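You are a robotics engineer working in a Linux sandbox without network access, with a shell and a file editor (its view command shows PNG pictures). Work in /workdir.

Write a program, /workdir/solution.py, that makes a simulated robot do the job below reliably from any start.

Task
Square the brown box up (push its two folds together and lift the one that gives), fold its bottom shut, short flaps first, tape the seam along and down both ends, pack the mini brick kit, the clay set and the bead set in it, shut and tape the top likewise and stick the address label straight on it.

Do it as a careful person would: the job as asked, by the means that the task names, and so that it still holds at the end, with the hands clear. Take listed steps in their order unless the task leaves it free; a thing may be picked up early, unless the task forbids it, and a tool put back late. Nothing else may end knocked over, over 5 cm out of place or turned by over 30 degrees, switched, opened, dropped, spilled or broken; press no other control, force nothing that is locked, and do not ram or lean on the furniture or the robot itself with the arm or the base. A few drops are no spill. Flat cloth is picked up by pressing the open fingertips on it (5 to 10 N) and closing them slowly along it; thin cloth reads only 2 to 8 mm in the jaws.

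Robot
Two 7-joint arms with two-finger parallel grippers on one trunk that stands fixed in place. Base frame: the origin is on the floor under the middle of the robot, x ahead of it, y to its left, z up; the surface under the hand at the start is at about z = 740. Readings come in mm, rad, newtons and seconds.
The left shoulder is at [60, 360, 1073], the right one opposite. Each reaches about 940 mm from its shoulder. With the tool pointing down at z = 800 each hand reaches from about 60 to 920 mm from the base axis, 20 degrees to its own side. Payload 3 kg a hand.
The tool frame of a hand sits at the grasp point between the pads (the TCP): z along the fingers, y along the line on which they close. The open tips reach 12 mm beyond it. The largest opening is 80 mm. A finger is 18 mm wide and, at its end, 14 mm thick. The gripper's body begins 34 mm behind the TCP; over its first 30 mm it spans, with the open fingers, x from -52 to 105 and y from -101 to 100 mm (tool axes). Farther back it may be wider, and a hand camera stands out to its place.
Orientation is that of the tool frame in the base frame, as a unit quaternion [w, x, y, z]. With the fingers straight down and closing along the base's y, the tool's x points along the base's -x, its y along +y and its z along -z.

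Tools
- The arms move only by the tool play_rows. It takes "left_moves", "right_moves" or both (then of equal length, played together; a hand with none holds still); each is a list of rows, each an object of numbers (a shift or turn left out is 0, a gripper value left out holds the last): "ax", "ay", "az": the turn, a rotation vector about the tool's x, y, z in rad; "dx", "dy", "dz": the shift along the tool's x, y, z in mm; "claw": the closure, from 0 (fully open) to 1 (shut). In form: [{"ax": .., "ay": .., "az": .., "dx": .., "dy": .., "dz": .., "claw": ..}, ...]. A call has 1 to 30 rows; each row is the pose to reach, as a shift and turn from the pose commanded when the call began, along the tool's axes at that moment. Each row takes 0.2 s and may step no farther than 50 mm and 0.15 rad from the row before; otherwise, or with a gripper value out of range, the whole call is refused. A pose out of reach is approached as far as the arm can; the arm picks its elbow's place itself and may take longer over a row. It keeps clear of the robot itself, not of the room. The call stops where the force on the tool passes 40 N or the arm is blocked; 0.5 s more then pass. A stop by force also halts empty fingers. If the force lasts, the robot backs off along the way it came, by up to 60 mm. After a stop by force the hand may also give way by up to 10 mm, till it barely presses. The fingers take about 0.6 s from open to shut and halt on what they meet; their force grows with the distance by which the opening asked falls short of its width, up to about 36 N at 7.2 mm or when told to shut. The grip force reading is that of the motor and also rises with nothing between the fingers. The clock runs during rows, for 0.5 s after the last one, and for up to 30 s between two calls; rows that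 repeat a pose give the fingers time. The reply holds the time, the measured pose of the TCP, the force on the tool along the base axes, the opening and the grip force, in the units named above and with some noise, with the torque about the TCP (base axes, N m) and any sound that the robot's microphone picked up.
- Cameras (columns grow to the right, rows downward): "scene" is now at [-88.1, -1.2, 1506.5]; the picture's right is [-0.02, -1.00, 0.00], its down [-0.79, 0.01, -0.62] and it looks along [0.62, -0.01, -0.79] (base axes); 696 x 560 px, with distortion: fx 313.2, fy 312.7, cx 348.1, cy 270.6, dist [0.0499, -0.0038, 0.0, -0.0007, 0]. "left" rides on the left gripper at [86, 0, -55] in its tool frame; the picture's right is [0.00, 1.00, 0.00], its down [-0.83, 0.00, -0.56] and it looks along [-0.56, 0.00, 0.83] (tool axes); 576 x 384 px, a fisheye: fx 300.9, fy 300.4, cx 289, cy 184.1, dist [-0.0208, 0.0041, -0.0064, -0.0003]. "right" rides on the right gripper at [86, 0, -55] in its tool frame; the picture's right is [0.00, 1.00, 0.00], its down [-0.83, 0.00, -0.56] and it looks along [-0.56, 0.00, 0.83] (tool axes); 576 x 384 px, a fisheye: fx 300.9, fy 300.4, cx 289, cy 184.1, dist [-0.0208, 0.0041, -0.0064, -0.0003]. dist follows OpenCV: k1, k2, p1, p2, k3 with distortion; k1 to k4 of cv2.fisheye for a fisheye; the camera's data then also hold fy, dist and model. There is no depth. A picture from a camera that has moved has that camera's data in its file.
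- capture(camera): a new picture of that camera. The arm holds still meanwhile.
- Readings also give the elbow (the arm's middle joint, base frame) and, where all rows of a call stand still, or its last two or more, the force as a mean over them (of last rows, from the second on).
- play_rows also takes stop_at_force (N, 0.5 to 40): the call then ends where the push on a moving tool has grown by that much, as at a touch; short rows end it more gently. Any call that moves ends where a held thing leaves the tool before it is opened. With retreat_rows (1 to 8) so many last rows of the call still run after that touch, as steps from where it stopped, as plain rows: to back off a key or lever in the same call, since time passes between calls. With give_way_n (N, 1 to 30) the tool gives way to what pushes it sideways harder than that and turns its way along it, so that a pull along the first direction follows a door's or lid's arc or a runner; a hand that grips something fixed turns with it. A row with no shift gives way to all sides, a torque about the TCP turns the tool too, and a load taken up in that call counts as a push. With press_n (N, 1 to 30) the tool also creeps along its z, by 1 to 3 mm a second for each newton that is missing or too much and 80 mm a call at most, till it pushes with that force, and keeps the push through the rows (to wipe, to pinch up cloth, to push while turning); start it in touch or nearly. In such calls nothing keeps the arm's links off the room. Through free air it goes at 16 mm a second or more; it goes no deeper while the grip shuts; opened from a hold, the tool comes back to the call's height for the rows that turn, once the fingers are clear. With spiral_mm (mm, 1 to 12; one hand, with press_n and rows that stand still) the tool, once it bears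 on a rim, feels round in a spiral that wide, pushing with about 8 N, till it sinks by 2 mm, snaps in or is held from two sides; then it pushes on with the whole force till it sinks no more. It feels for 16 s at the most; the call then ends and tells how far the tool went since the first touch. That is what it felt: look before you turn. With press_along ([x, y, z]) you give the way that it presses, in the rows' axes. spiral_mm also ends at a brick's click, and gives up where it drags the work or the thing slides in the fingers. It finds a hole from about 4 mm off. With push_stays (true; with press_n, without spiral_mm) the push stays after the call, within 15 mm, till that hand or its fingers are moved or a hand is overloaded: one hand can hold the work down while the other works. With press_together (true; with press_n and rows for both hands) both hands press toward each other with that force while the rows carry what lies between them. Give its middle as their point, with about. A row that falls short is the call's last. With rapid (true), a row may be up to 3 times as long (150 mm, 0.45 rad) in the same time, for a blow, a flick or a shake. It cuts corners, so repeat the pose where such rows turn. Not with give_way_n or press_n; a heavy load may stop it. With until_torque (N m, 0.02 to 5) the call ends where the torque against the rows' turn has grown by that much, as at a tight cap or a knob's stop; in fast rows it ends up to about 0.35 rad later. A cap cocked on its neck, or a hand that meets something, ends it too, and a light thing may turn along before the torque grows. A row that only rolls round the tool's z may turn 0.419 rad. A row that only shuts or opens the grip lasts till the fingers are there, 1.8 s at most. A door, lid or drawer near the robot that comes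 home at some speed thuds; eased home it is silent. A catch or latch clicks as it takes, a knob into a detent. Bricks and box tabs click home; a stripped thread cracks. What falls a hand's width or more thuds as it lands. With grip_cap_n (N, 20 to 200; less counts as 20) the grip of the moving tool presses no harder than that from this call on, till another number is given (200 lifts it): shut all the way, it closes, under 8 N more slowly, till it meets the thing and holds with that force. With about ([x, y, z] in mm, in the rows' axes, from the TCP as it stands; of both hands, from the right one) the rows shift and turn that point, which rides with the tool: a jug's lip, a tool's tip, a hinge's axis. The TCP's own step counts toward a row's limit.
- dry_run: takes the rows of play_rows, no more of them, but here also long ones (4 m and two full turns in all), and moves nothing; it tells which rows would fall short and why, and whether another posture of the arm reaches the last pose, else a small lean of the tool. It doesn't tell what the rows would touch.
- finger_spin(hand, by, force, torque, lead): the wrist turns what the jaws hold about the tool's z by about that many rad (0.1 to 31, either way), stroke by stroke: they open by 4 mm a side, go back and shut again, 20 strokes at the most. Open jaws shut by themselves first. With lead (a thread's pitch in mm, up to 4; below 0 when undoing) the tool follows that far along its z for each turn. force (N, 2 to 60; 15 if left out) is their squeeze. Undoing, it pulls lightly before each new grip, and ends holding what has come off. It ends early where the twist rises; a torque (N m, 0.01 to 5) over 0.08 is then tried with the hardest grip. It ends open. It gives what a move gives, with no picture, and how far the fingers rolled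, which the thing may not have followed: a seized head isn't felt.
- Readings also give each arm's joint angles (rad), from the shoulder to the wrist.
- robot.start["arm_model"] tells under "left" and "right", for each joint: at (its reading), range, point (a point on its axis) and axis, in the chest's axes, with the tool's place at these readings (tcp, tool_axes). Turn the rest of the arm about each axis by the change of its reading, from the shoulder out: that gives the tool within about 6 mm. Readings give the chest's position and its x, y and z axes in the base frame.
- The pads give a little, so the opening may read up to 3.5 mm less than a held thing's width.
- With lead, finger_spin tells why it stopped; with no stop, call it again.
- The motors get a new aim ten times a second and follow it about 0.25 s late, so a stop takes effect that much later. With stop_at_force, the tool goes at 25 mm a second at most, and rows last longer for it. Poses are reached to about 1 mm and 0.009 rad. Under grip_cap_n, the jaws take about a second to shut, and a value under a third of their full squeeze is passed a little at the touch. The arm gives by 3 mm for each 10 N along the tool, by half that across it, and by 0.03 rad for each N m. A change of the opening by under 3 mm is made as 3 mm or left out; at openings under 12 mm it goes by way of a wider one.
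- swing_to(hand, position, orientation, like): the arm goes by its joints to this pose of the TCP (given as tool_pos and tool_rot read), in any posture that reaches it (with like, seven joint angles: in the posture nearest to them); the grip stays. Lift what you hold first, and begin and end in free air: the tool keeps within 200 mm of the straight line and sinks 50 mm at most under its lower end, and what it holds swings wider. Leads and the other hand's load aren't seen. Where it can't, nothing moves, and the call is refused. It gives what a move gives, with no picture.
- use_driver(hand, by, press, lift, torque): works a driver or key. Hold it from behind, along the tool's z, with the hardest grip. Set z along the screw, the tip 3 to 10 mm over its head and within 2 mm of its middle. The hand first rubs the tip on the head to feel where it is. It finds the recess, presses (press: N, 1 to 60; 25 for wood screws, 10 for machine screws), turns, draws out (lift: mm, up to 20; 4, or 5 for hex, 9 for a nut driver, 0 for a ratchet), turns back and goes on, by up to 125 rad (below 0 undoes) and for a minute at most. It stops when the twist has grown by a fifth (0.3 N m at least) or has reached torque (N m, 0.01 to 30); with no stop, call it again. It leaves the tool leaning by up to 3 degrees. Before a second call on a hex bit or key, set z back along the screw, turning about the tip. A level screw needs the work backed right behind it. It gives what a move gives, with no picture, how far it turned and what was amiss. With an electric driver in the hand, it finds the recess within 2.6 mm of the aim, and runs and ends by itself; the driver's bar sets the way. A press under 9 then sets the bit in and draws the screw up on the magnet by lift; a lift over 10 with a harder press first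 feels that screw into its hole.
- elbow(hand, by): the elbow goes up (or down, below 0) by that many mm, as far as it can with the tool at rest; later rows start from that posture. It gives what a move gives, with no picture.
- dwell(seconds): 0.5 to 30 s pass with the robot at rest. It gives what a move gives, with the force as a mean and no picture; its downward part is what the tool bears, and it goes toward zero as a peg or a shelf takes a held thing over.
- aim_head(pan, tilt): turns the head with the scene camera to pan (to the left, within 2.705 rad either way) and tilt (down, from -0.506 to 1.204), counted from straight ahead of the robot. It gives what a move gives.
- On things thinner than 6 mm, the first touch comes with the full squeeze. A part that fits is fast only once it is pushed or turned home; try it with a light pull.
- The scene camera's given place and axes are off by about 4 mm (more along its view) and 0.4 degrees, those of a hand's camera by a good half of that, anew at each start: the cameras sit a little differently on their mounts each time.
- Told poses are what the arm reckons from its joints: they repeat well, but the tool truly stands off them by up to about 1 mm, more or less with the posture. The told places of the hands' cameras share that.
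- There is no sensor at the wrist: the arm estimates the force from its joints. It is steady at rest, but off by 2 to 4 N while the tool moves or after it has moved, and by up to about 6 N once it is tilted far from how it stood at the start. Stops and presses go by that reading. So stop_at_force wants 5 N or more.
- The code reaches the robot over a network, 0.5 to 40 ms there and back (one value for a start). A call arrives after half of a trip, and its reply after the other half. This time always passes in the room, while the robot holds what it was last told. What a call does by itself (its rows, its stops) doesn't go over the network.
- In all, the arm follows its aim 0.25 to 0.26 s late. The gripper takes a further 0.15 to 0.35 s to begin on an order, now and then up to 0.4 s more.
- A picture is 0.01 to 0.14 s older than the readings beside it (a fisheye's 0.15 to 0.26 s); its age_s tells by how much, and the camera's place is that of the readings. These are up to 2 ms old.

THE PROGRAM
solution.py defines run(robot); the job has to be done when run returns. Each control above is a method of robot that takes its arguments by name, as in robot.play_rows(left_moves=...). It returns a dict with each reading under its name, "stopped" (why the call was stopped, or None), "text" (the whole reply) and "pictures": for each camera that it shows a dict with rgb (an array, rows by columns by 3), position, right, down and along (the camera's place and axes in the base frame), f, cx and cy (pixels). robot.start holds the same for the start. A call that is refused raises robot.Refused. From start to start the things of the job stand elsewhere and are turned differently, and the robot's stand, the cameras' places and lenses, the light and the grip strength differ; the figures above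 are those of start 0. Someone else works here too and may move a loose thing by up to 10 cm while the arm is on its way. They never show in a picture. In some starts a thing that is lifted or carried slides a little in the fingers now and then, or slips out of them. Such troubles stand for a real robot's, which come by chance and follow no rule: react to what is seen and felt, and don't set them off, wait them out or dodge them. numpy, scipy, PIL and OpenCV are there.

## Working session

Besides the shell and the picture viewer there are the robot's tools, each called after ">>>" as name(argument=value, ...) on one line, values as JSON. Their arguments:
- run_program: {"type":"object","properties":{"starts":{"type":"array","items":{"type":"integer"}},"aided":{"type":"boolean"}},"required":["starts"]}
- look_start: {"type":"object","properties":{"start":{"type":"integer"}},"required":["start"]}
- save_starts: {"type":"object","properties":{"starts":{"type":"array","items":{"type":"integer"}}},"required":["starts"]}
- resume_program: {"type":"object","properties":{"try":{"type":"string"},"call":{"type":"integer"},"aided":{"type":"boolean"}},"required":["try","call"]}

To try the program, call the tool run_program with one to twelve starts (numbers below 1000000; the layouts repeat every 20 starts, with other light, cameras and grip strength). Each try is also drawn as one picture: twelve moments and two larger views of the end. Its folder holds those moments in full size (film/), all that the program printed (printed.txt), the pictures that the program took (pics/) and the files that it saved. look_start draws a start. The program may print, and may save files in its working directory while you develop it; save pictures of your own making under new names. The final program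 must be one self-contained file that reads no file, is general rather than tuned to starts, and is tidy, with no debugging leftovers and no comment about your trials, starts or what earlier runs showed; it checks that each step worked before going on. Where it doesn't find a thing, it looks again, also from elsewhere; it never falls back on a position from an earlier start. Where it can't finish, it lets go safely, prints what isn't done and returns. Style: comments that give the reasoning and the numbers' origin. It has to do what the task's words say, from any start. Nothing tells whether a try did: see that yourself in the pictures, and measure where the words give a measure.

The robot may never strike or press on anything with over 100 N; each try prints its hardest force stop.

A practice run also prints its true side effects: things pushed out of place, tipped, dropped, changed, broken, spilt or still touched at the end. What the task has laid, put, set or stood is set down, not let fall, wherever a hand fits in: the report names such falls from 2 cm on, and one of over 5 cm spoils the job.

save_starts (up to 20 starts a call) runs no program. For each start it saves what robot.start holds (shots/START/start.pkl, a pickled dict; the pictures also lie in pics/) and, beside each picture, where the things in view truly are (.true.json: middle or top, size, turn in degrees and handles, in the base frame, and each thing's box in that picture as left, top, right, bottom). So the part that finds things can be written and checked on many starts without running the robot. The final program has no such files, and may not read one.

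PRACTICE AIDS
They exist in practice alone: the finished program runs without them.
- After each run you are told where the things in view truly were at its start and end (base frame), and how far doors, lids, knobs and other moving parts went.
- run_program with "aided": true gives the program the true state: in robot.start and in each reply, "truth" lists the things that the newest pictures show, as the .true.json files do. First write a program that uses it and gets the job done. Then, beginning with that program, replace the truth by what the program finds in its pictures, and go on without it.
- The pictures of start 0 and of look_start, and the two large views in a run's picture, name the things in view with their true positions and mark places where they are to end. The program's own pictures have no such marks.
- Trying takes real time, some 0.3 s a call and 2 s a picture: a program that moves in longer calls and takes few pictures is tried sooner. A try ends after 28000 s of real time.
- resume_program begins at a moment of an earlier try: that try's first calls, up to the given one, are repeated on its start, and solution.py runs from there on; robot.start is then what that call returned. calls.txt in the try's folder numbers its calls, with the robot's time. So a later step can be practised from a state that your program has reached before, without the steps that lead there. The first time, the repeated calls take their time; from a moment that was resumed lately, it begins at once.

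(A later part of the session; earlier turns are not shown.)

```bash
cd /workdir; sed -n 285,340p src/5_paths.py; cat src/7_plan.py
```

```text
def into_box(box, name, grasp, end, height):
    """The hand that holds a set `height` over the place where it lets go.

    The gripper's body is wider than the box, so the two big sets are lowered till it meets the rim.
    They go side by side, with the hand rolled by 7 degrees so that the body's inner end dips into the
    box.  The small one goes across on top, between the ends of the short flaps, with the body inside.
    """
    if name == "bead set":
        return vec(*box.place[:2], TABLE + 2 * BOARD + 40 + height) + grasp[0], lean(end * box.v)
    side = -1 if name == "brick kit" else 1
    return box.top + box.v * side * 28 + Z * (height - 42), turn(box.u, -7 * side) @ lean(end * box.u)


def gun_run(box):
    """The gun's way up the first end, along the seam and down the other end, roughly."""
    return [gun_pose(box, *stop) for stop in (
        (-172, 40, 90), (-165, -LEG, 92), (-135, -LEG, 92), (-135, 0, 90), (-96, 12, 68), (-96, 12, 68), (123, 12, 40),
        (135, -10, 25), (135, -LEG, 25), (145, -LEG, 55), (180, 80, 55))]


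def taping(box, gun, lead=()):
    """Both hands till the tape is cut.

    The left one follows `lead`, holds the flaps and later makes way; the right one fetches the gun and tapes.
    """
    fetch = gun_way(box, gun) + [gun_aloft(box, -100)]
    run = gun_run(box)
    return {"left": [*lead] + [near_flap(box, 90)] * (len(fetch) + 6) + [beside_seam(box, 0)] * (len(run) - 5),
            "right": [raised(fetch[0], 1100)] * (len(lead) + 1) + fetch + run}


def shutting(box, gun):
    """The left arm folds and holds the flaps in one posture; the right one has one for the flap and one for the gun."""
    flaps = long_flaps(box)
    return [taping(box, gun, flaps["left"]), flaps]


PINCH = 16  # mm of the label that go between the pads, of the 24 that stand out from the feeder


def edge_on(tip, toward, pitch, side):
    """A hand with one finger over the other, its tip at `tip`, that points `pitch` below a level direction."""
    z, x = toward * cosd(pitch) - Z * sind(pitch), side * np.cross(Z, toward)
    return put(tip, np.column_stack([x, np.cross(z, x), z]), 12 * Z)


def peeling(place, side):
    """The hand's way to the label's free end, and off the feeder with it.

    It points 42 degrees down, which keeps its body off the table.  The fingertips come in from behind, rise as
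    the label's end tips into the pads' plane (there they shut), and peel it up and toward its far end.
    """
    out = heading(place[2])
    tip = vec(place[0], place[1], TABLE + FEEDER_HEIGHT) + out * (LABEL_LENGTH / 2 - PINCH)
    return [edge_on(tip + out * back + Z * up, -out, 42, side) for back, up in (
# ---------------------------------------------------------------------------------- the plan
def sweep(paths, opening=60):
    """The points that the hands pass through on {hand: [pose, ...]}, as far as they are low enough to meet anything."""
    points = np.vstack([swept(path, hand_points(opening)) for path in paths.values()])
    return points[points[:, 2] < TABLE + 285]


class Planner:
    """Chooses where on the table each stage is done, by the room there and by what the arms can do."""

    ROOM = 5      # the least distance planned from anything; the cameras err by 2 to 3 mm
    EASY = 0.12   # rad from the joints' limits that is good enough

    def __init__(self, rig, edge, gun, fixed, loose):
        self.rig, self.edge, self.gun, self.fixed, self.loose = rig, edge, gun, fixed, loose

    def inside(self, point):
        """How far a point lies in from the table's near edge."""
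        return (vec(point[0], point[1], TABLE) - self.edge[0]) @ self.edge[1]

    def ease(self, *stages):
        """The ease of the hardest of these paths; the rest are not played once one is hopeless."""
        worst = 0.5
        for paths in stages:
            worst = min(worst, self.rig.choices(paths)[0][0])
            if worst < 0:
                break
        return worst

    def pick(self, options, points, stages):
        """The first option that has room and is easy, else the easiest.  Those with sets in the way come later."""
        fixed, loose = Obstacles(self.fixed), Obstacles(self.loose)

        def roomy():
            later = []
            for rank, option in enumerate(options):
                while later and later[0][0] < rank - 40:
                    yield later.pop(0)[1]
                swept_points = points(option)
                if swept_points[:, 2].min() > TABLE - 3 and fixed.room(swept_points) > self.ROOM:
                    if loose.room(swept_points) > self.ROOM:
                        yield option
                    else:
                        later.append((rank, option))
            yield from (option for _, option in later)

        best = (0.0, None)
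        for tried, option in enumerate(itertools.islice(roomy(), 90)):
            best = max(best, (self.ease(*stages(option)), option), key=lambda pair: pair[0])
            if best[0] >= (self.EASY if tried < 14 else self.EASY / 2):
                break
        if best[1] is None:
            raise Trouble("there is no place on the table where the arms can do the next step")
        return best[1]

    @staticmethod
    def slide_points(place, goal):
        return np.vstack([edge_points(placed([FLAT], place + (goal - place) * share)) for share in (0.3, 0.6, 1)])

    @staticmethod
    def flat_points(place):
        return np.vstack([sweep(squaring(place), 48), edge_points(placed([FLAT], place)), sweep(first_hold(place), 30)])

    def flat_place(self, place):
        """Where the box can be squared: where it lies, or the shortest slide away."""
        shifts = sorted(itertools.product(range(-75, 76, 15), range(-90, 91, 15), range(-32, 33, 8)),
                        key=lambda s: math.hypot(s[0], s[1], 3 * s[2]))
        fixed = Obstacles(self.fixed)
        places = (place + shift for shift in shifts if not any(shift)
                  or self.inside(place + shift) > 110 and fixed.room(self.slide_points(place, place + shift)) > 3)
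        return self.pick(places, self.flat_points, lambda place: [squaring(place), first_hold(place)])

    def work_stages(self, box):
        """The hands' paths for shutting and taping a box where it stands."""
        box = box.with_flaps(0, -87 * (box.tilt == 0))
        return [shutting(box, self.gun.place), both(short_flaps(box, SHORT_TRACK))] + [both(splay(box))] * box.splayed

    def work_points(self, box):
        (tape, flaps), *others = self.work_stages(box)
        splayed = box.with_flaps(0, -87 * (box.tilt == 0)).parts()
        return np.vstack([sweep({"left": tape["left"], "right": gun_run(box)}), *map(sweep, [flaps, *others]),
                          edge_points(splayed[:1] + splayed[5:])])

    @staticmethod
    def carry_points(carry):
        goal = edge_points(carry.goal.parts())
        return np.vstack([sweep(carry.whole(), 30), goal[goal[:, 2] > TABLE]])

    def places(self, best, xs, ys, yaws):
        """Places on a grid, the nearest to `best` first; the box's seam has to be well over the table."""
        grid = [vec(*place) for place in itertools.product(xs, ys, yaws) if self.inside(place) > 88]
        return sorted(grid, key=lambda place: norm((place - best) * (1, 0.5, 4)))

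    def work_places(self):
        """The right arm gets its wrist round the gun only near the robot, with the box turned toward it."""
        for place in self.places((430, -180, 68), range(400, 501, 10), range(-300, -59, 30), (54, 61, 68, 75)):
            box = Box(place, 180)
            walls = brick((-HALF_LONG, HALF_LONG), (-HALF_WIDE, HALF_WIDE), (0, box.top[2] - TABLE))
            fetching = swept(gun_way(box, self.gun.place), hand_points(64))
            if Obstacles([Thing("brown box", "brown", [walls], place=place)]).room(fetching) > self.ROOM:
                yield place

    def to_bottom_work(self, box):
        """The carry that stands the lying box on its top flaps, where its bottom can be shut and taped."""
        def points(carry):
            return np.vstack([self.carry_points(carry), self.work_points(carry.goal), sweep(both(back(carry).arrive()), 30)])

        def back(carry):
            return Carry(carry.goal, carry.goal.moved(carry.goal.place, 90), 65)

        return self.pick((Carry(box, box.moved(place, 180), roll) for place in self.work_places() for roll in (-25, -10)), points,
                         lambda carry: [both(back(carry).arrive()), carry.whole(), *self.work_stages(carry.goal)])

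    def to_side(self, box):
        """The carry that lays it down again, squarely before the robot, where the next grip is easy."""
        def onward(carry):
            return Carry(carry.goal, carry.goal.moved(carry.goal.place, 0), 65)

        places = self.places((490, -170, 90), range(380, 581, 20), range(-320, -59, 20), (80, 90, 100, 110))
        return self.pick((Carry(box, box.moved(place, 90), 65) for place in places if self.inside(place) > 115),
                         lambda carry: np.vstack([self.carry_points(carry), self.carry_points(onward(carry))]),
                         lambda carry: [carry.whole(), onward(carry).whole()])

    def to_upright(self, box):
        places = [box.place] + self.places(box.place, range(380, 581, 20), range(-320, -59, 20), (80, 90, 100, 110))
        return self.pick((Carry(box, box.moved(place, 0), roll) for place in places for roll in (65, 75)),
                         self.carry_points, lambda carry: [carry.whole()])

    def top_work(self, box):
        """Where the upright box can be packed, shut and taped."""
        return self.pick((box.moved(place) for place in self.work_places()), self.work_points, self.work_stages)

    def aside(self, thing, points):
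        """The nearest place for a set that is clear of the points, with room for the fingers beside it."""
        others = Obstacles([other for other in self.fixed + self.loose if other is not thing])
        leftmost = max(other.place[1] for other in self.fixed + self.loose) + 40  # the table is known to reach so far
        spare = Thing(thing.name, thing.colour, thing.shape)
        for shift in sorted(itertools.product(range(-240, 241, 20), range(-240, 241, 20), (0, -30, 30, -60, 60, 90)), key=norm):
            spare.place = thing.place + shift
            block = edge_points(placed(thing.shape, spare.place), 15)
            if min(map(self.inside, block)) > 0 and spare.place[1] < leftmost and others.room(block) > 12 \
                    and Obstacles([spare]).room(points) > 18 \
                    and all(set_grasp(thing, spare.place, end, others)[1] >= 5 for end in (1, -1)):
                return spare.place
        raise Trouble(f"there is no room to set the {thing.name} aside")
```

```bash
cd /workdir; sed -n 1,360p src/8_job.py
```

```text
# ---------------------------------------------------------------------------------- the job
GIVE = 0.62  # mm by which the two hands together give way to each newton between them


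class Job:
    """The steps of the task.  Each looks again before it touches, and checks what it has done."""

    def __init__(self, robot):
        self.rig = Rig(robot)
        self.flat = FlatBox()
        self.sets = [set_of(name) for name in SETS]  # those that are not packed yet
        self.gun = Thing("tape gun", "red", GUN_RED, GUN_BODY)
        self.label, self.leaflet = Label(), Leaflet()
        self.box = self.edge = None
        self.gun_home = None  # where the gun belongs, while it is away from there
        self.unloaded = {}  # each hand's force reading in free air
        self.held = {}      # for a hand that holds something: the way back to that thing's place

    @property
    def fixed(self):
        return [thing for thing in (self.gun, self.label, self.leaflet) if thing.place is not None]

    @property
    def plan(self):
        return Planner(self.rig, self.edge, self.gun, self.fixed, self.sets)

    # ------------------------------------------------------------------------------ looking
    def home(self, *hands, shift=(0, 0, 0)):
        self.rig.enter({hand: [shifted(HOME[hand], shift)] for hand in hands or HANDS}, claw=0)

    def search(self, things):
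        """Looks for the things from above, and from other places till they are all found.  Gives the last views."""
        for shift in ((0, 0, 0), (-90, 70, 40), (90, -70, 40), (0, -260, 0), (0, 220, 0)):
            self.home(shift=shift)
            views = self.rig.look("scene", *HANDS)
            things = [thing for thing in things if not thing.find(views)]
            if not set(things) - {self.leaflet}:
                return views
        raise Trouble(f"the {things[0].name} was not found")

    def survey(self):
        """Finds everything.  The far scene camera errs by up to 20 mm, so it is first made to agree with the hands'."""
        self.rig.call("aim_head", pan=-0.25, tilt=0.95)
        scene, *near = self.search([self.flat])
        places = [self.flat.place for views in ([scene], near) if self.flat.find(views)]
        if len(places) == 2:
            self.rig.shifts["scene"] = self.rig.shifts.get("scene", 0.0) + (places[1] - places[0]) * (1, 1, 0)
        self.edge = table_edge(self.search([self.flat, *self.sets, self.gun, self.label, self.leaflet])[0])

    def still_there(self, thing, *cameras):
        """Looks from close by.  Tells whether the thing is near enough to where it was for the hands to go on."""
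        before = thing.place
        if not thing.find(self.rig.look(*cameras)):
            self.search([thing])
            return False
        return apart(thing.place, before) < 18

    def see_box(self, before=None, loose=5.0):
        """Measures the box from above, with a hand's camera on either side of it.  `before` is what to expect."""
        before = before or self.box
        for shift in ((0, 0, 0), (-60, 50, 50), (60, -50, 50)):
            self.rig.enter({hand: [shifted(vantage(before.place, hand), shift)] for hand in HANDS}, claw=0)
            views = self.rig.look("scene", *HANDS)
            box, match = before.refit(views, loose=loose)
            for dx, dy in sorted(itertools.product(range(-100, 101, 50), repeat=2), key=norm)[1:]:
                if match > 0.6:
                    break
                box, match = max((box, match), before.moved(before.place + (dx, dy, 0)).refit(views, 30, loose),
                                 key=lambda pair: pair[1])
            if match > 0.5:
                self.box = box
                return
        raise Trouble("the box does not stand as it should")

    def box_stayed(self):
        """A look from where the hands are.  That sees too little to measure by, but shows if the box was moved."""
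        box, match = self.box.refit(self.rig.look("scene", *HANDS), 15)
        return match > 0.4 and apart(box.place, self.box.place) < 14

    # ------------------------------------------------------------------------------ the sets
    def take(self, thing, onward):
        """Picks a set up with the hand that can also follow onward(grasp).  Gives the hand and its grasp."""
        rig, (width, height) = self.rig, SETS[thing.name][2:]
        for _ in range(5):
            others = Obstacles([other for other in self.sets + self.fixed if other is not thing])
            options = []
            for hand, end in itertools.product(HANDS, (1, -1)):
                grasp, room = set_grasp(thing, thing.place, end, others)
                pose = grasp_at(thing.place, grasp)
                path = [pose, raised(pose, 1010), *onward(grasp)]
                paths = alone(hand, path + [rig.overhead(hand, path[-1])])
                options.append((min(self.plan.ease(paths), 0.3) + min(room - 4, 0) / 10, hand, grasp, paths))
            _, hand, grasp, paths = max(options, key=lambda option: option[0])
            rig.enter(paths, claw=1 - (width + 14) / 80)
            with contextlib.suppress(Stopped):
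                if not self.close_in(thing, hand, grasp):
                    continue
                pose = grasp_at(thing.place, grasp)
                rig.move({hand: [raised(pose, TABLE + 56), pose]}, stop_at_force=12)
                rig.grip(hand, 1)
                rig.go({hand: shifted(pose, Z * 30)}, 10)
                if height - 6 < rig.opening(hand) < width + 6:  # after a fall it may lie on its side
                    self.held[hand] = [raised(pose, 900), pose]
                    return hand, grasp
                if rig.opening(hand) > 8:
                    rig.go({hand: pose}, 10)
                    self.let_go(hand, 14)
            rig.go({hand: shifted(rig.aim[hand], Z * 75)})
            self.search([thing])
        raise Trouble(f"the {thing.name} could not be picked up")

    def close_in(self, thing, hand, grasp):
        """Comes down on a set, looking till just before the fingers reach it.  Tells whether it stayed in its place.

        The hand stands 25 mm along the set, which brings the set's near end well into its camera's picture.
        """
        for height, cameras, options in ((120, ("scene", hand), {}), (62, (hand,), {"stop_at_force": 12})):
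            position, R = raised(grasp_at(thing.place, grasp), TABLE + height)
            self.rig.move({hand: [(position + R[:, 0] * 25, R)]}, **options)
            if not self.still_there(thing, *cameras):
                return False
        return True

    def let_go(self, hand, room):
        """Opens the fingers by `room` mm."""
        self.rig.grip(hand, max(0, 1 - (self.rig.opening(hand) + room) / 80))
        self.held.pop(hand, None)

    def check_grip(self, hand, thing):
        """Fingers that have lost their load shut all the way."""
        if self.rig.opening(hand) < 8:
            del self.held[hand]
            raise Trouble(f"the {thing.name} slipped out of the fingers")

    def set_down(self, hand, way, room):
        """Carries what a hand holds along a way that ends on the table, and lets go when the table bears it."""
        rig, pose = self.rig, way[-1]
        way = way[:-1] + [shifted(pose, Z * 16)]
        level = [raised(rig.aim[hand], way[0][0][2]), raised(way[0], rig.aim[hand][0][2])]
        if rig.choices({hand: level + way}, staying=[hand])[0][0] < 0.03:
            rig.enter({hand: way})
            level = []
        rig.move({hand: level + way[:1]}, 35)
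        rig.move({hand: way[1:]}, 20)
        rig.feel(lambda height: {hand: shifted(pose, Z * height)}, lambda: rig.force(hand)[2], 5, (13, 10, 7, 4, 2, 0, -2, -4))
        self.let_go(hand, room)
        rig.go({hand: shifted(pose, Z * 100)}, 30)

    def make_room(self, points):
        """Sets aside the sets that lie among the points."""
        for thing in self.sets:
            if Obstacles([thing]).room(points) < Planner.ROOM:
                place = self.plan.aside(thing, np.vstack([points, self.box_points()]))
                hand, grasp = self.take(thing, lambda grasp: [grasp_at(place, grasp)])
                self.set_down(hand, [raised(grasp_at(place, grasp), 875), grasp_at(place, grasp)], 14)
                thing.place = place

    def box_points(self):
        return edge_points(self.box.parts() if self.box else placed(self.flat.shape, self.flat.place), 20)

    def splay(self):
        rig = self.rig
        self.approach(lambda: both(splay(self.box)), 0.5)
        poses = splay(self.box)
        rig.move(both(poses[:3]), 25)
        rig.move(both(poses[3:]), 7)
        self.box = self.box.with_flaps(0, -87)

    def pack_set(self):
        rig, thing = self.rig, self.sets[0]
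        self.see_box()

        def lowered(grasp, height):
            """The hand over the box, turned whichever way round is nearer to how it picks the set up."""
            return min((into_box(self.box, thing.name, grasp, end, height) for end in (1, -1)),
                       key=lambda pose: round(-pose[1][:, 0] @ grasp_at(thing.place, grasp)[1][:, 0], 1))

        hand, grasp = self.take(thing, lambda grasp: [lowered(grasp, 190), lowered(grasp, 0)])

        def over(height):
            return {hand: lowered(grasp, height)}

        try:
            rig.move({hand: [raised(rig.aim[hand], 1010), raised(over(0)[hand], 1010)]}, 35)
            rig.go(over(75), 25)
            self.check_grip(hand, thing)
            rig.move(both([over(21)]), stop_at_force=10)
            rig.feel(over, lambda: rig.force(hand)[2], 5, (17, 13, 9, 6, 3, 1, -1, -3, -5))
            self.let_go(hand, 9)
        except Trouble:  # a set that slips out over the box may well have fallen into its place
            rig.call("dwell", seconds=1)
            if rig.opening(hand) > 8:
                raise
            self.held.pop(hand, None)
            rig.move({hand: [raised(rig.aim[hand], 1010), raised(over(0)[hand], 1010)]})
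        rig.go(over(110), 25)
        if not self.box.holds(thing, rig.look(hand)):
            raise Trouble(f"the {thing.name} is not seen in the box")
        self.sets.remove(thing)

    # ------------------------------------------------------------------------------ squaring
    def slide(self, goal):
        """Slides the flat box under the fingertips of both hands."""
        rig, place = self.rig, self.flat.place
        rig.enter(both([on_flat(place, 100), on_flat(place, 0), on_flat(goal, 0)]), claw=0.2)
        rig.go(on_flat(place, 100))
        if not self.still_there(self.flat, "scene", *HANDS):
            return
        place = self.flat.place
        rig.go(on_flat(place, 12), 30)
        height = rig.feel(lambda height: on_flat(place, height), lambda: min(rig.force(hand)[2] for hand in HANDS),
                          7, np.arange(6, -9, -1.5))
        if height is not None:
            rig.move(both([on_flat(place + (goal - place) * share, height) for share in (0.25, 0.5, 0.75, 1)]), 8)
            self.flat.place = goal
        rig.go(on_flat(self.flat.place, 100), 25)
        self.still_there(self.flat, "scene", *HANDS)

    def reach_folds(self):
        """Brings the hands over the two folds, after making room for them."""
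        for _ in range(6):
            place = self.plan.flat_place(self.flat.place)
            self.make_room(np.vstack([Planner.flat_points(place), Planner.slide_points(self.flat.place, place)]))
            if norm(place - self.flat.place) > 1:
                self.slide(place)
                continue
            self.rig.enter(squaring(place), claw=0.4)
            self.rig.go(folds(place, squeeze=-16, height=100))
            if self.still_there(self.flat, "scene", *HANDS):
                return
        raise Trouble("there is no room to square the box")

    def squeeze(self, u):
        """The force with which the hands press toward each other."""
        return (self.rig.force("left") - self.rig.force("right")) @ u / 2

    def open_up(self):
        """Pushes the folds together and lifts the right one, till the box stands open."""
        rig, place = self.rig, self.flat.place
        u, level = heading(place[2]), 0.0

        def hands(angle, overlap, height=0.0):
            return folds(place, angle, overlap, level + height)

        def span():
            return (rig.pose("left")[0] - rig.pose("right")[0]) @ u

        # The crease is only 3.5 mm over the table, so the table's own height is felt first.
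        rig.move(both([hands(FLAT_ANGLE, -20, height) for height in (25, 6)]), 25)
        rig.feel(lambda height: {"left": hands(FLAT_ANGLE, -20, height)["left"]}, lambda: rig.force("left")[2], 5,
                 np.arange(2.5, -6, -1.5))
        level = rig.pose("left")[0][2] + 0.8 - hands(FLAT_ANGLE, -20)["left"][0][2]
        for force in (28, 33, 37):
            rig.go(hands(FLAT_ANGLE, -16), 3)
            free = self.squeeze(u)
            overlap = rig.feel(lambda overlap: hands(FLAT_ANGLE, overlap), lambda: self.squeeze(u), 8, np.arange(-2, 21, 3.0))
            if overlap is None:
                raise Trouble("the hands did not meet the box's folds")
            touch = overlap - GIVE * (self.squeeze(u) - free)
            rig.go(hands(7, touch + GIVE * 10), 6)
            shut = span()
            rig.go(hands(7, touch + GIVE * force), 4)  # the walls part at 13 to 24 N
            rig.move(both([hands(14, touch + GIVE * 17), hands(21, touch + GIVE * 10)]), 7)
            if shut - span() > 7.5:  # the hands come 10 mm nearer on a box that opens, 5 mm on one that only tilts
                break
            rig.move(both([hands(7, touch + 3), hands(FLAT_ANGLE, touch + 3, 2)]), 8)
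        else:
            raise Trouble("the box's folds did not give")
        rig.move(both([hands(angle, touch + np.interp(angle, (21, 45), (6, 1.5))) for angle in range(25, 91, 5)]), 10)

    def set_creases(self):
        """Shears the box well past square, so that its creases spring back to square and no farther."""
        rig, box = self.rig, opened(self.flat.place)
        rig.go({"right": overfold(box, -8)[0]}, 8)
        sunk = rig.feel(lambda sunk: {"right": overfold(box, sunk)[0]}, lambda: rig.force("right")[2], 8, np.arange(-4, 19, 2.0))
        rig.move({"left": stepping_back(rig.aim["left"], box)}, 35)
        rig.move({"right": overfold(box, sunk or 0)}, 7)
        rig.call("dwell", seconds=6)
        way = overfold(box)
        rig.move({"right": way[::-1]}, 9)
        rig.move({"right": [shifted(way[0], Z * 10 - box.u * 12), shifted(way[0], Z * 130 - box.u * 30)]}, 25)
        self.see_box(box)

    # ------------------------------------------------------------------------------ turning the box
    def approach(self, paths, claw, prepare=tuple):
        """Brings the hands to the start of paths(), and again if the box is then seen to have been moved.

        prepare() may put hands over that start beforehand, in postures of its choice; it gives their names.
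        """
        for last in (False, True):
            planned = paths()
            self.make_room(sweep(planned))
            staying = prepare()
            self.rig.enter(planned, claw, [hand for hand in HANDS if hand not in staying], staying)
            self.rig.go({hand: path[0] for hand, path in planned.items()})
            if last or self.box_stayed():
                return
            self.see_box()

    def carry(self, planned):
        """Takes the box by its end walls and sets it down as planned."""
        rig = self.rig

        def renewed():
            return Carry(self.box, planned.goal, planned.roll)

        self.make_room(Planner.carry_points(planned))
        self.approach(lambda: renewed().whole(), Carry.CLAW)
        carry = renewed()
        rig.move(both(carry.arrive()), 25)
        gap = rig.feel(lambda gap: carry.hands(0, gap), lambda: self.squeeze(carry.box.u), 8, np.arange(4, -12, -1.5))
        if gap is None:
            raise Trouble("the hands did not meet the box's ends")
        way = carry.travel(gap)
        try:
            rig.go(way[0], 20)
            rig.move(both(way), 25)
        except Stopped:  # a fall would knock the box out of square, so it goes back the way it came
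            done = np.argmin([norm(poses["left"][1] - rig.aim["left"][1]) for poses in way[:-1]])
            rig.move(both(way[done::-1] + [carry.hands(0, gap, 12)]), 15)
            self.land(carry, 0, gap)
            raise
        self.land(carry, 1, gap)
        self.box = self.box.moved(carry.goal.place, carry.goal.tilt)
        self.see_box()

    def land(self, carry, share, gap):
        """Lowers the box till the table bears it, and lets go."""
        rig = self.rig
        rise = rig.feel(lambda rise: carry.hands(share, gap, rise), lambda: sum(rig.force(hand)[2] for hand in HANDS),
                        6, np.arange(6, -9, -2.0))
        rise = (rise or 0) + 1
        rig.move(both([carry.hands(share, 3, rise), carry.hands(share, 12, rise)]), 4)
        rig.move(both(carry.leave(share)[1:]), 30)

    def turn_bottom_up(self):
        self.carry(self.plan.to_bottom_work(self.box))

    def lay_down(self):
        self.carry(self.plan.to_side(self.box))

    def stand_up(self):
        self.carry(self.plan.to_upright(self.box))

    def bring_near(self):
        """Draws the upright box to its work place by one flap."""
        rig, goal = self.rig, self.plan.top_work(self.box)

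        def way(hand, end):
            boxes = [self.box.moved(self.box.place + (goal.place - self.box.place) * share) for share in np.linspace(0, 1, 5)]
            return alone(hand, [pinch_flap(self.box, hand, end, 70)] + [pinch_flap(box, hand, end) for box in boxes])

        hand, end = max(itertools.product(HANDS, (1, -1)), key=lambda grip: self.plan.ease(way(*grip)))
        self.make_room(self.plan.work_points(goal))
        self.approach(lambda: way(hand, end), 0.3)
        path = way(hand, end)[hand]
        rig.move({hand: path[:2]}, 20)
        rig.grip(hand, 1)
        rig.move({hand: path[2:]}, 10)
        rig.grip(hand, 0.5)
```

```bash
cd /workdir; sed -n 361,710p src/8_job.py
```

```text
        rig.go({hand: shifted(path[-1], Z * 70)}, 25)
        self.box = self.box.moved(goal.place)
        self.see_box()

    # ------------------------------------------------------------------------------ the flaps
    def fold_short_flaps(self):
        """Folds both short flaps in as far as there is room under them, so that they stay down."""
        rig, empty = self.rig, self.box.tilt == 180
        if not empty:
            self.see_box()
        track = SHORT_TRACK + (DEEP_TRACK if empty else [(34, -16)])
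        self.approach(lambda: both(short_flaps(self.box, track)), 0)
        poses = short_flaps(self.box, track)
        rig.move(both(poses[:2]), 25)
        rig.move(both(poses[2:]), 6)
        rig.call("dwell", seconds=1.5)
        rig.move(both(poses[:6:-1] + short_flaps(self.box, [(35, 0), (35, 60)])), 12)
        self.box.flaps[self.box.upper][:2] = 95 if empty else 67

    def hold_down(self, hand, pose, force, first=-3.0):
        """Lowers a hand toward pose(0) till it presses with that force.  It has to get there, within 5 mm."""
        rig, depth = self.rig, first
        while depth < 12:
            rig.go({hand: pose(depth)})
            missing = force - (rig.force(hand)[2] - self.unloaded[hand])
            if missing < 1.5:
                break
            depth += np.clip(0.25 * missing, 1, 2.5)  # the arm gives by about 0.25 mm a newton
        if abs(rig.pose(hand)[0][2] - pose(0)[0][2]) > 5:
            raise Trouble("the flaps do not lie flat")
        return depth

    def unload(self, *hands):
        """Notes what the hands' force readings are in free air."""
        self.unloaded.update({hand: self.rig.force(hand)[2] for hand in hands})

    def press_far_flap(self):
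        self.hold_down("right", lambda depth: far_flap(self.box, [(46, 14 - depth)])[0], 16, 6)

    def fold_long_flaps(self):
        rig = self.rig

        def left_first():
            """The left arm keeps its posture till the tape is on, so it chooses first."""
            rig.untangle(["right"])
            rig.enter(shutting(self.box, self.gun.place), 0, hands=["left"])
            return ["left"]

        self.see_box()
        self.approach(lambda: long_flaps(self.box), {"left": 0, "right": 0.7}, left_first)
        left, right = long_flaps(self.box).values()
        if self.box.splayed:
            count = len(SCOOP_TRACK) + 1
            rig.go({"left": left[1]}, 8)
            rig.move({"right": right[:3]}, 30)
            self.unload("right")
            rig.move({"right": right[3:count]}, 8)
            self.press_far_flap()
            rig.move({"left": left[count:count + 3]}, 25)
            self.unload("left")
            self.take_over(left[count + 3:])
        else:
            count = len(LONG_TRACK)
            rig.move({"left": left[:2], "right": right[:2]}, 25)
            self.unload(*HANDS)
            rig.move({"left": left[2:count], "right": right[2:count]}, 6)
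            self.press_far_flap()
            self.take_over(left[count:])

    def take_over(self, way):
        """The left hand brings the near flap down and takes the far one over from the right hand."""
        rig, box = self.rig, self.box
        rig.move({"left": way}, 8)
        depth = self.hold_down("left", lambda depth: near_flap(box, 90, depth), 15)
        rig.go({"right": shifted(rig.aim["right"], Z * 45 + box.v * 25)}, 12)
        self.hold_down("left", lambda depth: near_flap(box, 90, depth), 19, depth)
        box.flaps[box.upper] = 90
        # The box may have crept meanwhile, and tape takes only within about 15 mm of the seam.
        rig.enter({"right": [shifted(vantage(box.place, "right"), (70, 110, 30))]}, 0.2)
        seen, match = box.refit(rig.look("scene", "right"), spread=6.0, loose=0.5)
        if match > 0.5:
            self.box = seen

    # ------------------------------------------------------------------------------ taping
    def take_gun(self, paths, staying=()):
        """Grips the gun by its handle, in a posture from which the right arm can follow paths()."""
        rig = self.rig
        for _ in range(5):
            rig.enter(paths(), 0.2, [hand for hand in HANDS if hand not in staying], staying)
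            rig.go({"right": grasp_at(self.gun.place, (GUN_GRIP + Z * 110, lean(X)))})
            before = self.gun.place
            if not self.gun.find(rig.look("right")):
                rig.rise(["right"])
                self.gun.find(rig.look("right", "scene"))
                continue
            if apart(self.gun.place, before) > 18:
                continue
            pose = grasp_at(self.gun.place, GUN_GRASP)
            try:
                rig.go({"right": shifted(pose, Z * 45)})
                rig.move({"right": [pose]}, stop_at_force=12)
                rig.grip("right", 1)
            except Stopped:
                continue
            if abs(rig.opening("right") - 22) < 4:
                self.gun_home = self.gun.place if self.gun_home is None else self.gun_home
                self.held["right"] = gun_way(self.box, self.gun_home)[::-1]
                rig.move({"right": gun_way(self.box, self.gun.place)[1:]}, 30)
                return
            rig.grip("right", 0.2)
        raise Trouble("the tape gun could not be picked up")

    def fetch_gun(self):
        self.take_gun(lambda: taping(self.box, self.gun.place), ["left"])

    def roller(self, along, up, facing, pitch, depth):
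        """The gun's roller on the point (along, up) of a face, the hand aimed `depth` mm past it.

        `facing` is the way the face looks: 0 toward +u, 90 up, 180 toward -u.
        """
        normal = self.box.u * cosd(facing) + Z * sind(facing)
        return {"right": shifted(gun_pose(self.box, along, up, pitch), normal * (ROLLER_RADIUS - depth))}

    def gun_load(self):
        """Force and torque on the gun hand, each in units of its reading's scatter (1.3 N, 0.12 N m), and its opening."""
        return np.r_[self.rig.force("right") / 1.3, self.rig.torque("right") / 0.12, self.rig.opening("right")]

    def roller_push(self, facing):
        """The push on the roller that best explains the change in force and torque.

        A weak grip is prised open by 4 N across the gun and then pushes no harder, so opening counts as push too.
        """
        normal, change = self.box.u * cosd(facing) + Z * sind(facing), self.gun_load() - self.rest
        lever = self.rig.aim["right"][1] @ GUN_GRASP[1].T @ (GUN_ROLLER - GUN_GRIP) / 1000
        per_newton = np.r_[normal / 1.3, np.cross(lever, normal) / 0.12]
        return change[:6] @ per_newton / (per_newton @ per_newton) + 2.5 * max(change[6] - 0.1, 0)

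    def roll(self, stations, facing, start, force=7):
        """Feels for a face from the depth `start` on, then rolls through stations (along, up, pitch) with 7 N.

        The hand gives by 0.25 mm a newton, and by 1.1 mm more when the push is across the 190 mm long gun.
        """
        rig, depth = self.rig, start

        def give(pitch):
            return 0.25 + 1.1 * cosd(pitch + facing - 80) ** 2

        along, up, pitch = stations[0]
        for _ in range(14):
            rig.go(self.roller(along, up, facing, pitch, depth), 9)
            if self.roller_push(facing) > 5:
                break
            depth += max(1.2, 2 * give(pitch))
        else:
            raise Trouble("the tape gun did not meet the box")
        touch = depth - give(pitch) * self.roller_push(facing)
        for along, up, pitch in stations:
            depth = touch + force * give(pitch)
            rig.go(self.roller(along, up, facing, pitch, depth), 9)
            touch += np.clip((force - self.roller_push(facing)) * give(pitch) * 0.5, -2, 1.2)
        return touch

    def start_tape(self):
        """Lays the tape up the first end and far enough along the seam to hold the flaps."""
        rig = self.rig
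        way = {hand: path[-13:] for hand, path in taping(self.box, self.gun.place).items()}
        rig.enter(way, hands=["right"], staying=["left"])
        rig.move({"right": way["right"][:3]}, 40)
        rig.move(both([self.roller(-HALF_LONG, -LEG, 0, 92, depth) for depth in (-30, -10)]), 25)
        self.check_grip("right", self.gun)
        self.rest, rig.sounds = self.gun_load(), ""
        touch = self.roll([(-HALF_LONG, up, 92) for up in np.linspace(-LEG, -4, 5)], 0, -6)
        if "rip" not in rig.sounds:  # tape rips off the roll only where it takes
            rig.go(self.roller(-HALF_LONG, -4, 0, 92, -30), 15)
            raise Trouble("the tape did not take on the box's end")
        # Pressed round the corner, the roller would catch on the ends of the long flaps.
        rig.move(both([self.roller(-HALF_LONG, -3, 0, 92, touch)]
                      + [self.roller(touch - HALF_LONG, 0, facing, 92 - facing / 4, -1) for facing in (10, 35, 62, 90)]), 6)
        self.touch = self.roll([(along, 0, 68) for along in (-117, -110, -103, -96)], 90, -0.5, 10)

    def make_way(self):
        """The tape holds the flaps now, so the left hand moves off the seam and only keeps the box in place."""
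        rig, box = self.rig, self.box
        rig.move({"left": [shifted(rig.aim["left"], Z * 16), beside_seam(box, 18), beside_seam(box, 8)]}, 12)
        self.unload("left")
        self.hold_down("left", lambda depth: beside_seam(box, -depth), 16)

    def finish_tape(self):
        rig = self.rig
        touch = self.roll([(along, 0, np.interp(along, (-96, 118), (68, 40))) for along in np.linspace(-96, 118, 13)],
                          90, self.touch + 2, 9)
        rig.move(both([self.roller(HALF_LONG, -touch, facing, 40 - (facing - 90) / 6, -depth)
                       for facing, depth in ((90, 0), (115, 1), (145, 3), (180, 4))] + [self.roller(HALF_LONG, -10, 180, 25, -4)]), 6)
        self.rest, rig.sounds = self.gun_load(), ""
        self.touch = self.roll([(HALF_LONG, up, 25) for up in np.linspace(-10, -LEG, 5)], 180, -2)

    def cut_tape(self):
        """Tips the gun till its blade cuts.  Tape rips off the roll only while it takes, so that sound is the check."""
        rig, box = self.rig, self.box
        laid, rig.sounds = "rip" in rig.sounds, ""
        for pitch in range(30, 66, 5):
            rig.go(self.roller(HALF_LONG, -LEG, 180, pitch, self.touch + 4))
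            if "snap" in rig.sounds or self.roller_push(180) > 12:
                break
        rig.go(self.roller(HALF_LONG, -LEG, 180, pitch, -40), 12)
        rig.go({"right": gun_pose(box, 180, 80, 55)}, 30)
        rig.go({"left": beside_seam(box, 60)}, 15)
        if not laid:
            raise Trouble("the tape did not take all the way")

    def return_gun(self):
        """Puts the gun back where it was taken from, also when it has fallen on the way."""
        if self.gun_home is None:
            return
        if "right" not in self.held and apart(self.gun.place, self.gun_home) > 25:
            self.take_gun(lambda: alone("right", gun_way(self.box, self.gun.place) + gun_way(self.box, self.gun_home)[::-1]))
        if "right" in self.held:
            self.check_grip("right", self.gun)
            self.set_down("right", self.held["right"], 42)
        self.gun.place = self.gun_home
        self.gun_home = None

    # ------------------------------------------------------------------------------ the label
    def peel_label(self):
        """Takes the label off its feeder.  Gives the hand that holds it and the way round that hand is."""
        rig = self.rig
        self.see_box()
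        for _ in range(5):
            hand, side = max(itertools.product(HANDS, (1, -1)), key=lambda grip: (grip[0] == "left") * 0.01 + min(
                self.plan.ease(alone(grip[0], peeling(self.label.place, grip[1]))), 0.1))
            way = peeling(self.label.place, side)
            rig.enter(alone(hand, way), 0.6)
            rig.go({hand: way[0]})
            if not self.still_there(self.label, hand):
                continue
            way = peeling(self.label.place, side)
            rig.move({hand: way[:4]}, 12)
            rig.grip(hand, 1)
            rig.move({hand: way[4:7]}, 8)
            rig.move({hand: way[7:]}, 25)
            if self.label.gone(rig.look(hand)):
                return hand, side
            rig.grip(hand, 0.6)
        raise Trouble("the label could not be taken off its feeder")

    def stick_label(self):
        rig = self.rig
        hand, side = self.peel_label()
        way = laying(self.box, hand, side)
        rig.enter(alone(hand, way))
        rig.move({hand: way[:2]}, 30)
        rig.move({hand: way[2:8]}, 6)
        rig.call("dwell", seconds=1)
        rig.grip(hand, 0.9)
        rig.move({hand: way[8:]}, 5)

    def press_label(self):
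        """Dabs the label on all over with 10 N.  A stroke would drag the box along."""
        rig, box = self.rig, self.box

        def way(hand, end):
            return alone(hand, [on_label(box, end, along, height) for along, height in ((0, 25), (-45, 0), (45, 0))])

        hand, end = max(itertools.product(HANDS, (1, -1)), key=lambda grip: self.plan.ease(way(*grip)))
        rig.enter(way(hand, end), 0.5)
        rig.move({hand: [on_label(box, end, 0, height) for height in (25, 6)]}, 25)
        self.unload(hand)
        depth = self.hold_down(hand, lambda depth: on_label(box, end, 0, -depth), 10)
        for claw, stops in ((0.5, (-24, -46, 24, 46)), (0.95, (38, 0, -38))):
            rig.go({hand: shifted(rig.aim[hand], Z * 10)}, 10)
            rig.grip(hand, claw)
            for along in stops:
                rig.move({hand: [raised(rig.aim[hand], box.top[2] + 20)]
                          + [on_label(box, end, along, height) for height in (8, 4, 2, 0, -depth / 2, -depth, -depth)]}, 12)
        rig.go({hand: shifted(rig.aim[hand], Z * 40)}, 20)

    def check_label(self):
        self.see_box()
        box = self.box
        stuck = Thing("address label", "white", [self.label.shape[0] + Z * (2 * HALF_HIGH - FEEDER_HEIGHT)])
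        stuck.place = goal = vec(*label_middle(box)[:2], box.place[2])
        if not stuck.find(self.rig.look("scene", *HANDS)) or norm((stuck.place - goal)[:2]) > 25:
            raise Trouble("the label is not seen in its place on the box")
        if abs(wrap(stuck.place[2] - goal[2], 180)) > 5:
            raise Trouble("the label is not straight")

    # ------------------------------------------------------------------------------ the whole
    def stages(self):
        """What has to be done, and the steps that do it.  A stage that fails is begun again."""
        tape = [self.fold_long_flaps, self.fetch_gun, self.start_tape, self.make_way, self.finish_tape, self.cut_tape]
        return [("find the things", [self.survey]),
                ("square the box up", [self.reach_folds, self.open_up, self.set_creases]),
                ("turn its bottom up", [self.turn_bottom_up]),
                ("fold the bottom's short flaps", [self.fold_short_flaps]),
                ("shut and tape the bottom", tape), ("put the tape gun back", [self.return_gun]),
                ("lay the box down", [self.lay_down]), ("stand it up", [self.stand_up]),
                ("draw it near", [self.bring_near]), ("open its top wide", [self.splay]),
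                *[(f"pack the {name}", [self.pack_set]) for name in SETS],
                ("fold the top's short flaps", [self.fold_short_flaps]),
                ("shut and tape the top", tape), ("put the tape gun back", [self.return_gun]),
                ("stick the label on", [self.stick_label]),
                ("press the label on", [self.press_label, self.check_label])]

    def clear_hands(self):
        """Lifts the hands off the work, puts back what they hold and opens them."""
        rig = self.rig
        for hand in HANDS:
            with contextlib.suppress(Trouble, rig.robot.Refused):
                rig.go({hand: shifted(rig.pose(hand), Z * 30)}, 10)
                rig.rise([hand])
                if hand in self.held and rig.opening(hand) > 8:
                    self.set_down(hand, self.held[hand], 14)
                self.let_go(hand, 80)

    def look_again(self):
        """After a failure nothing is taken to be where it was."""
        self.search([self.gun] + [self.flat] * (self.box is None))
        self.return_gun()
        if self.box:
            self.see_box(loose=25)
        self.search(self.sets)

    def work(self):
        stages = self.stages()
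        for done, (what, steps) in enumerate(stages):
            for attempt in range(3):
                try:
                    if attempt:
                        self.look_again()
                    for step in steps:
                        step()
                    break
                except (Trouble, self.rig.robot.Refused) as trouble:
                    print(f"Could not {what}: {trouble}.")
                    self.clear_hands()
            else:
                print("Not done: " + "; ".join(what for what, _ in stages[done:]) + ".")
                return
        print("The box is packed, taped and labelled.")


def run(robot):
    Job(robot).work()
```

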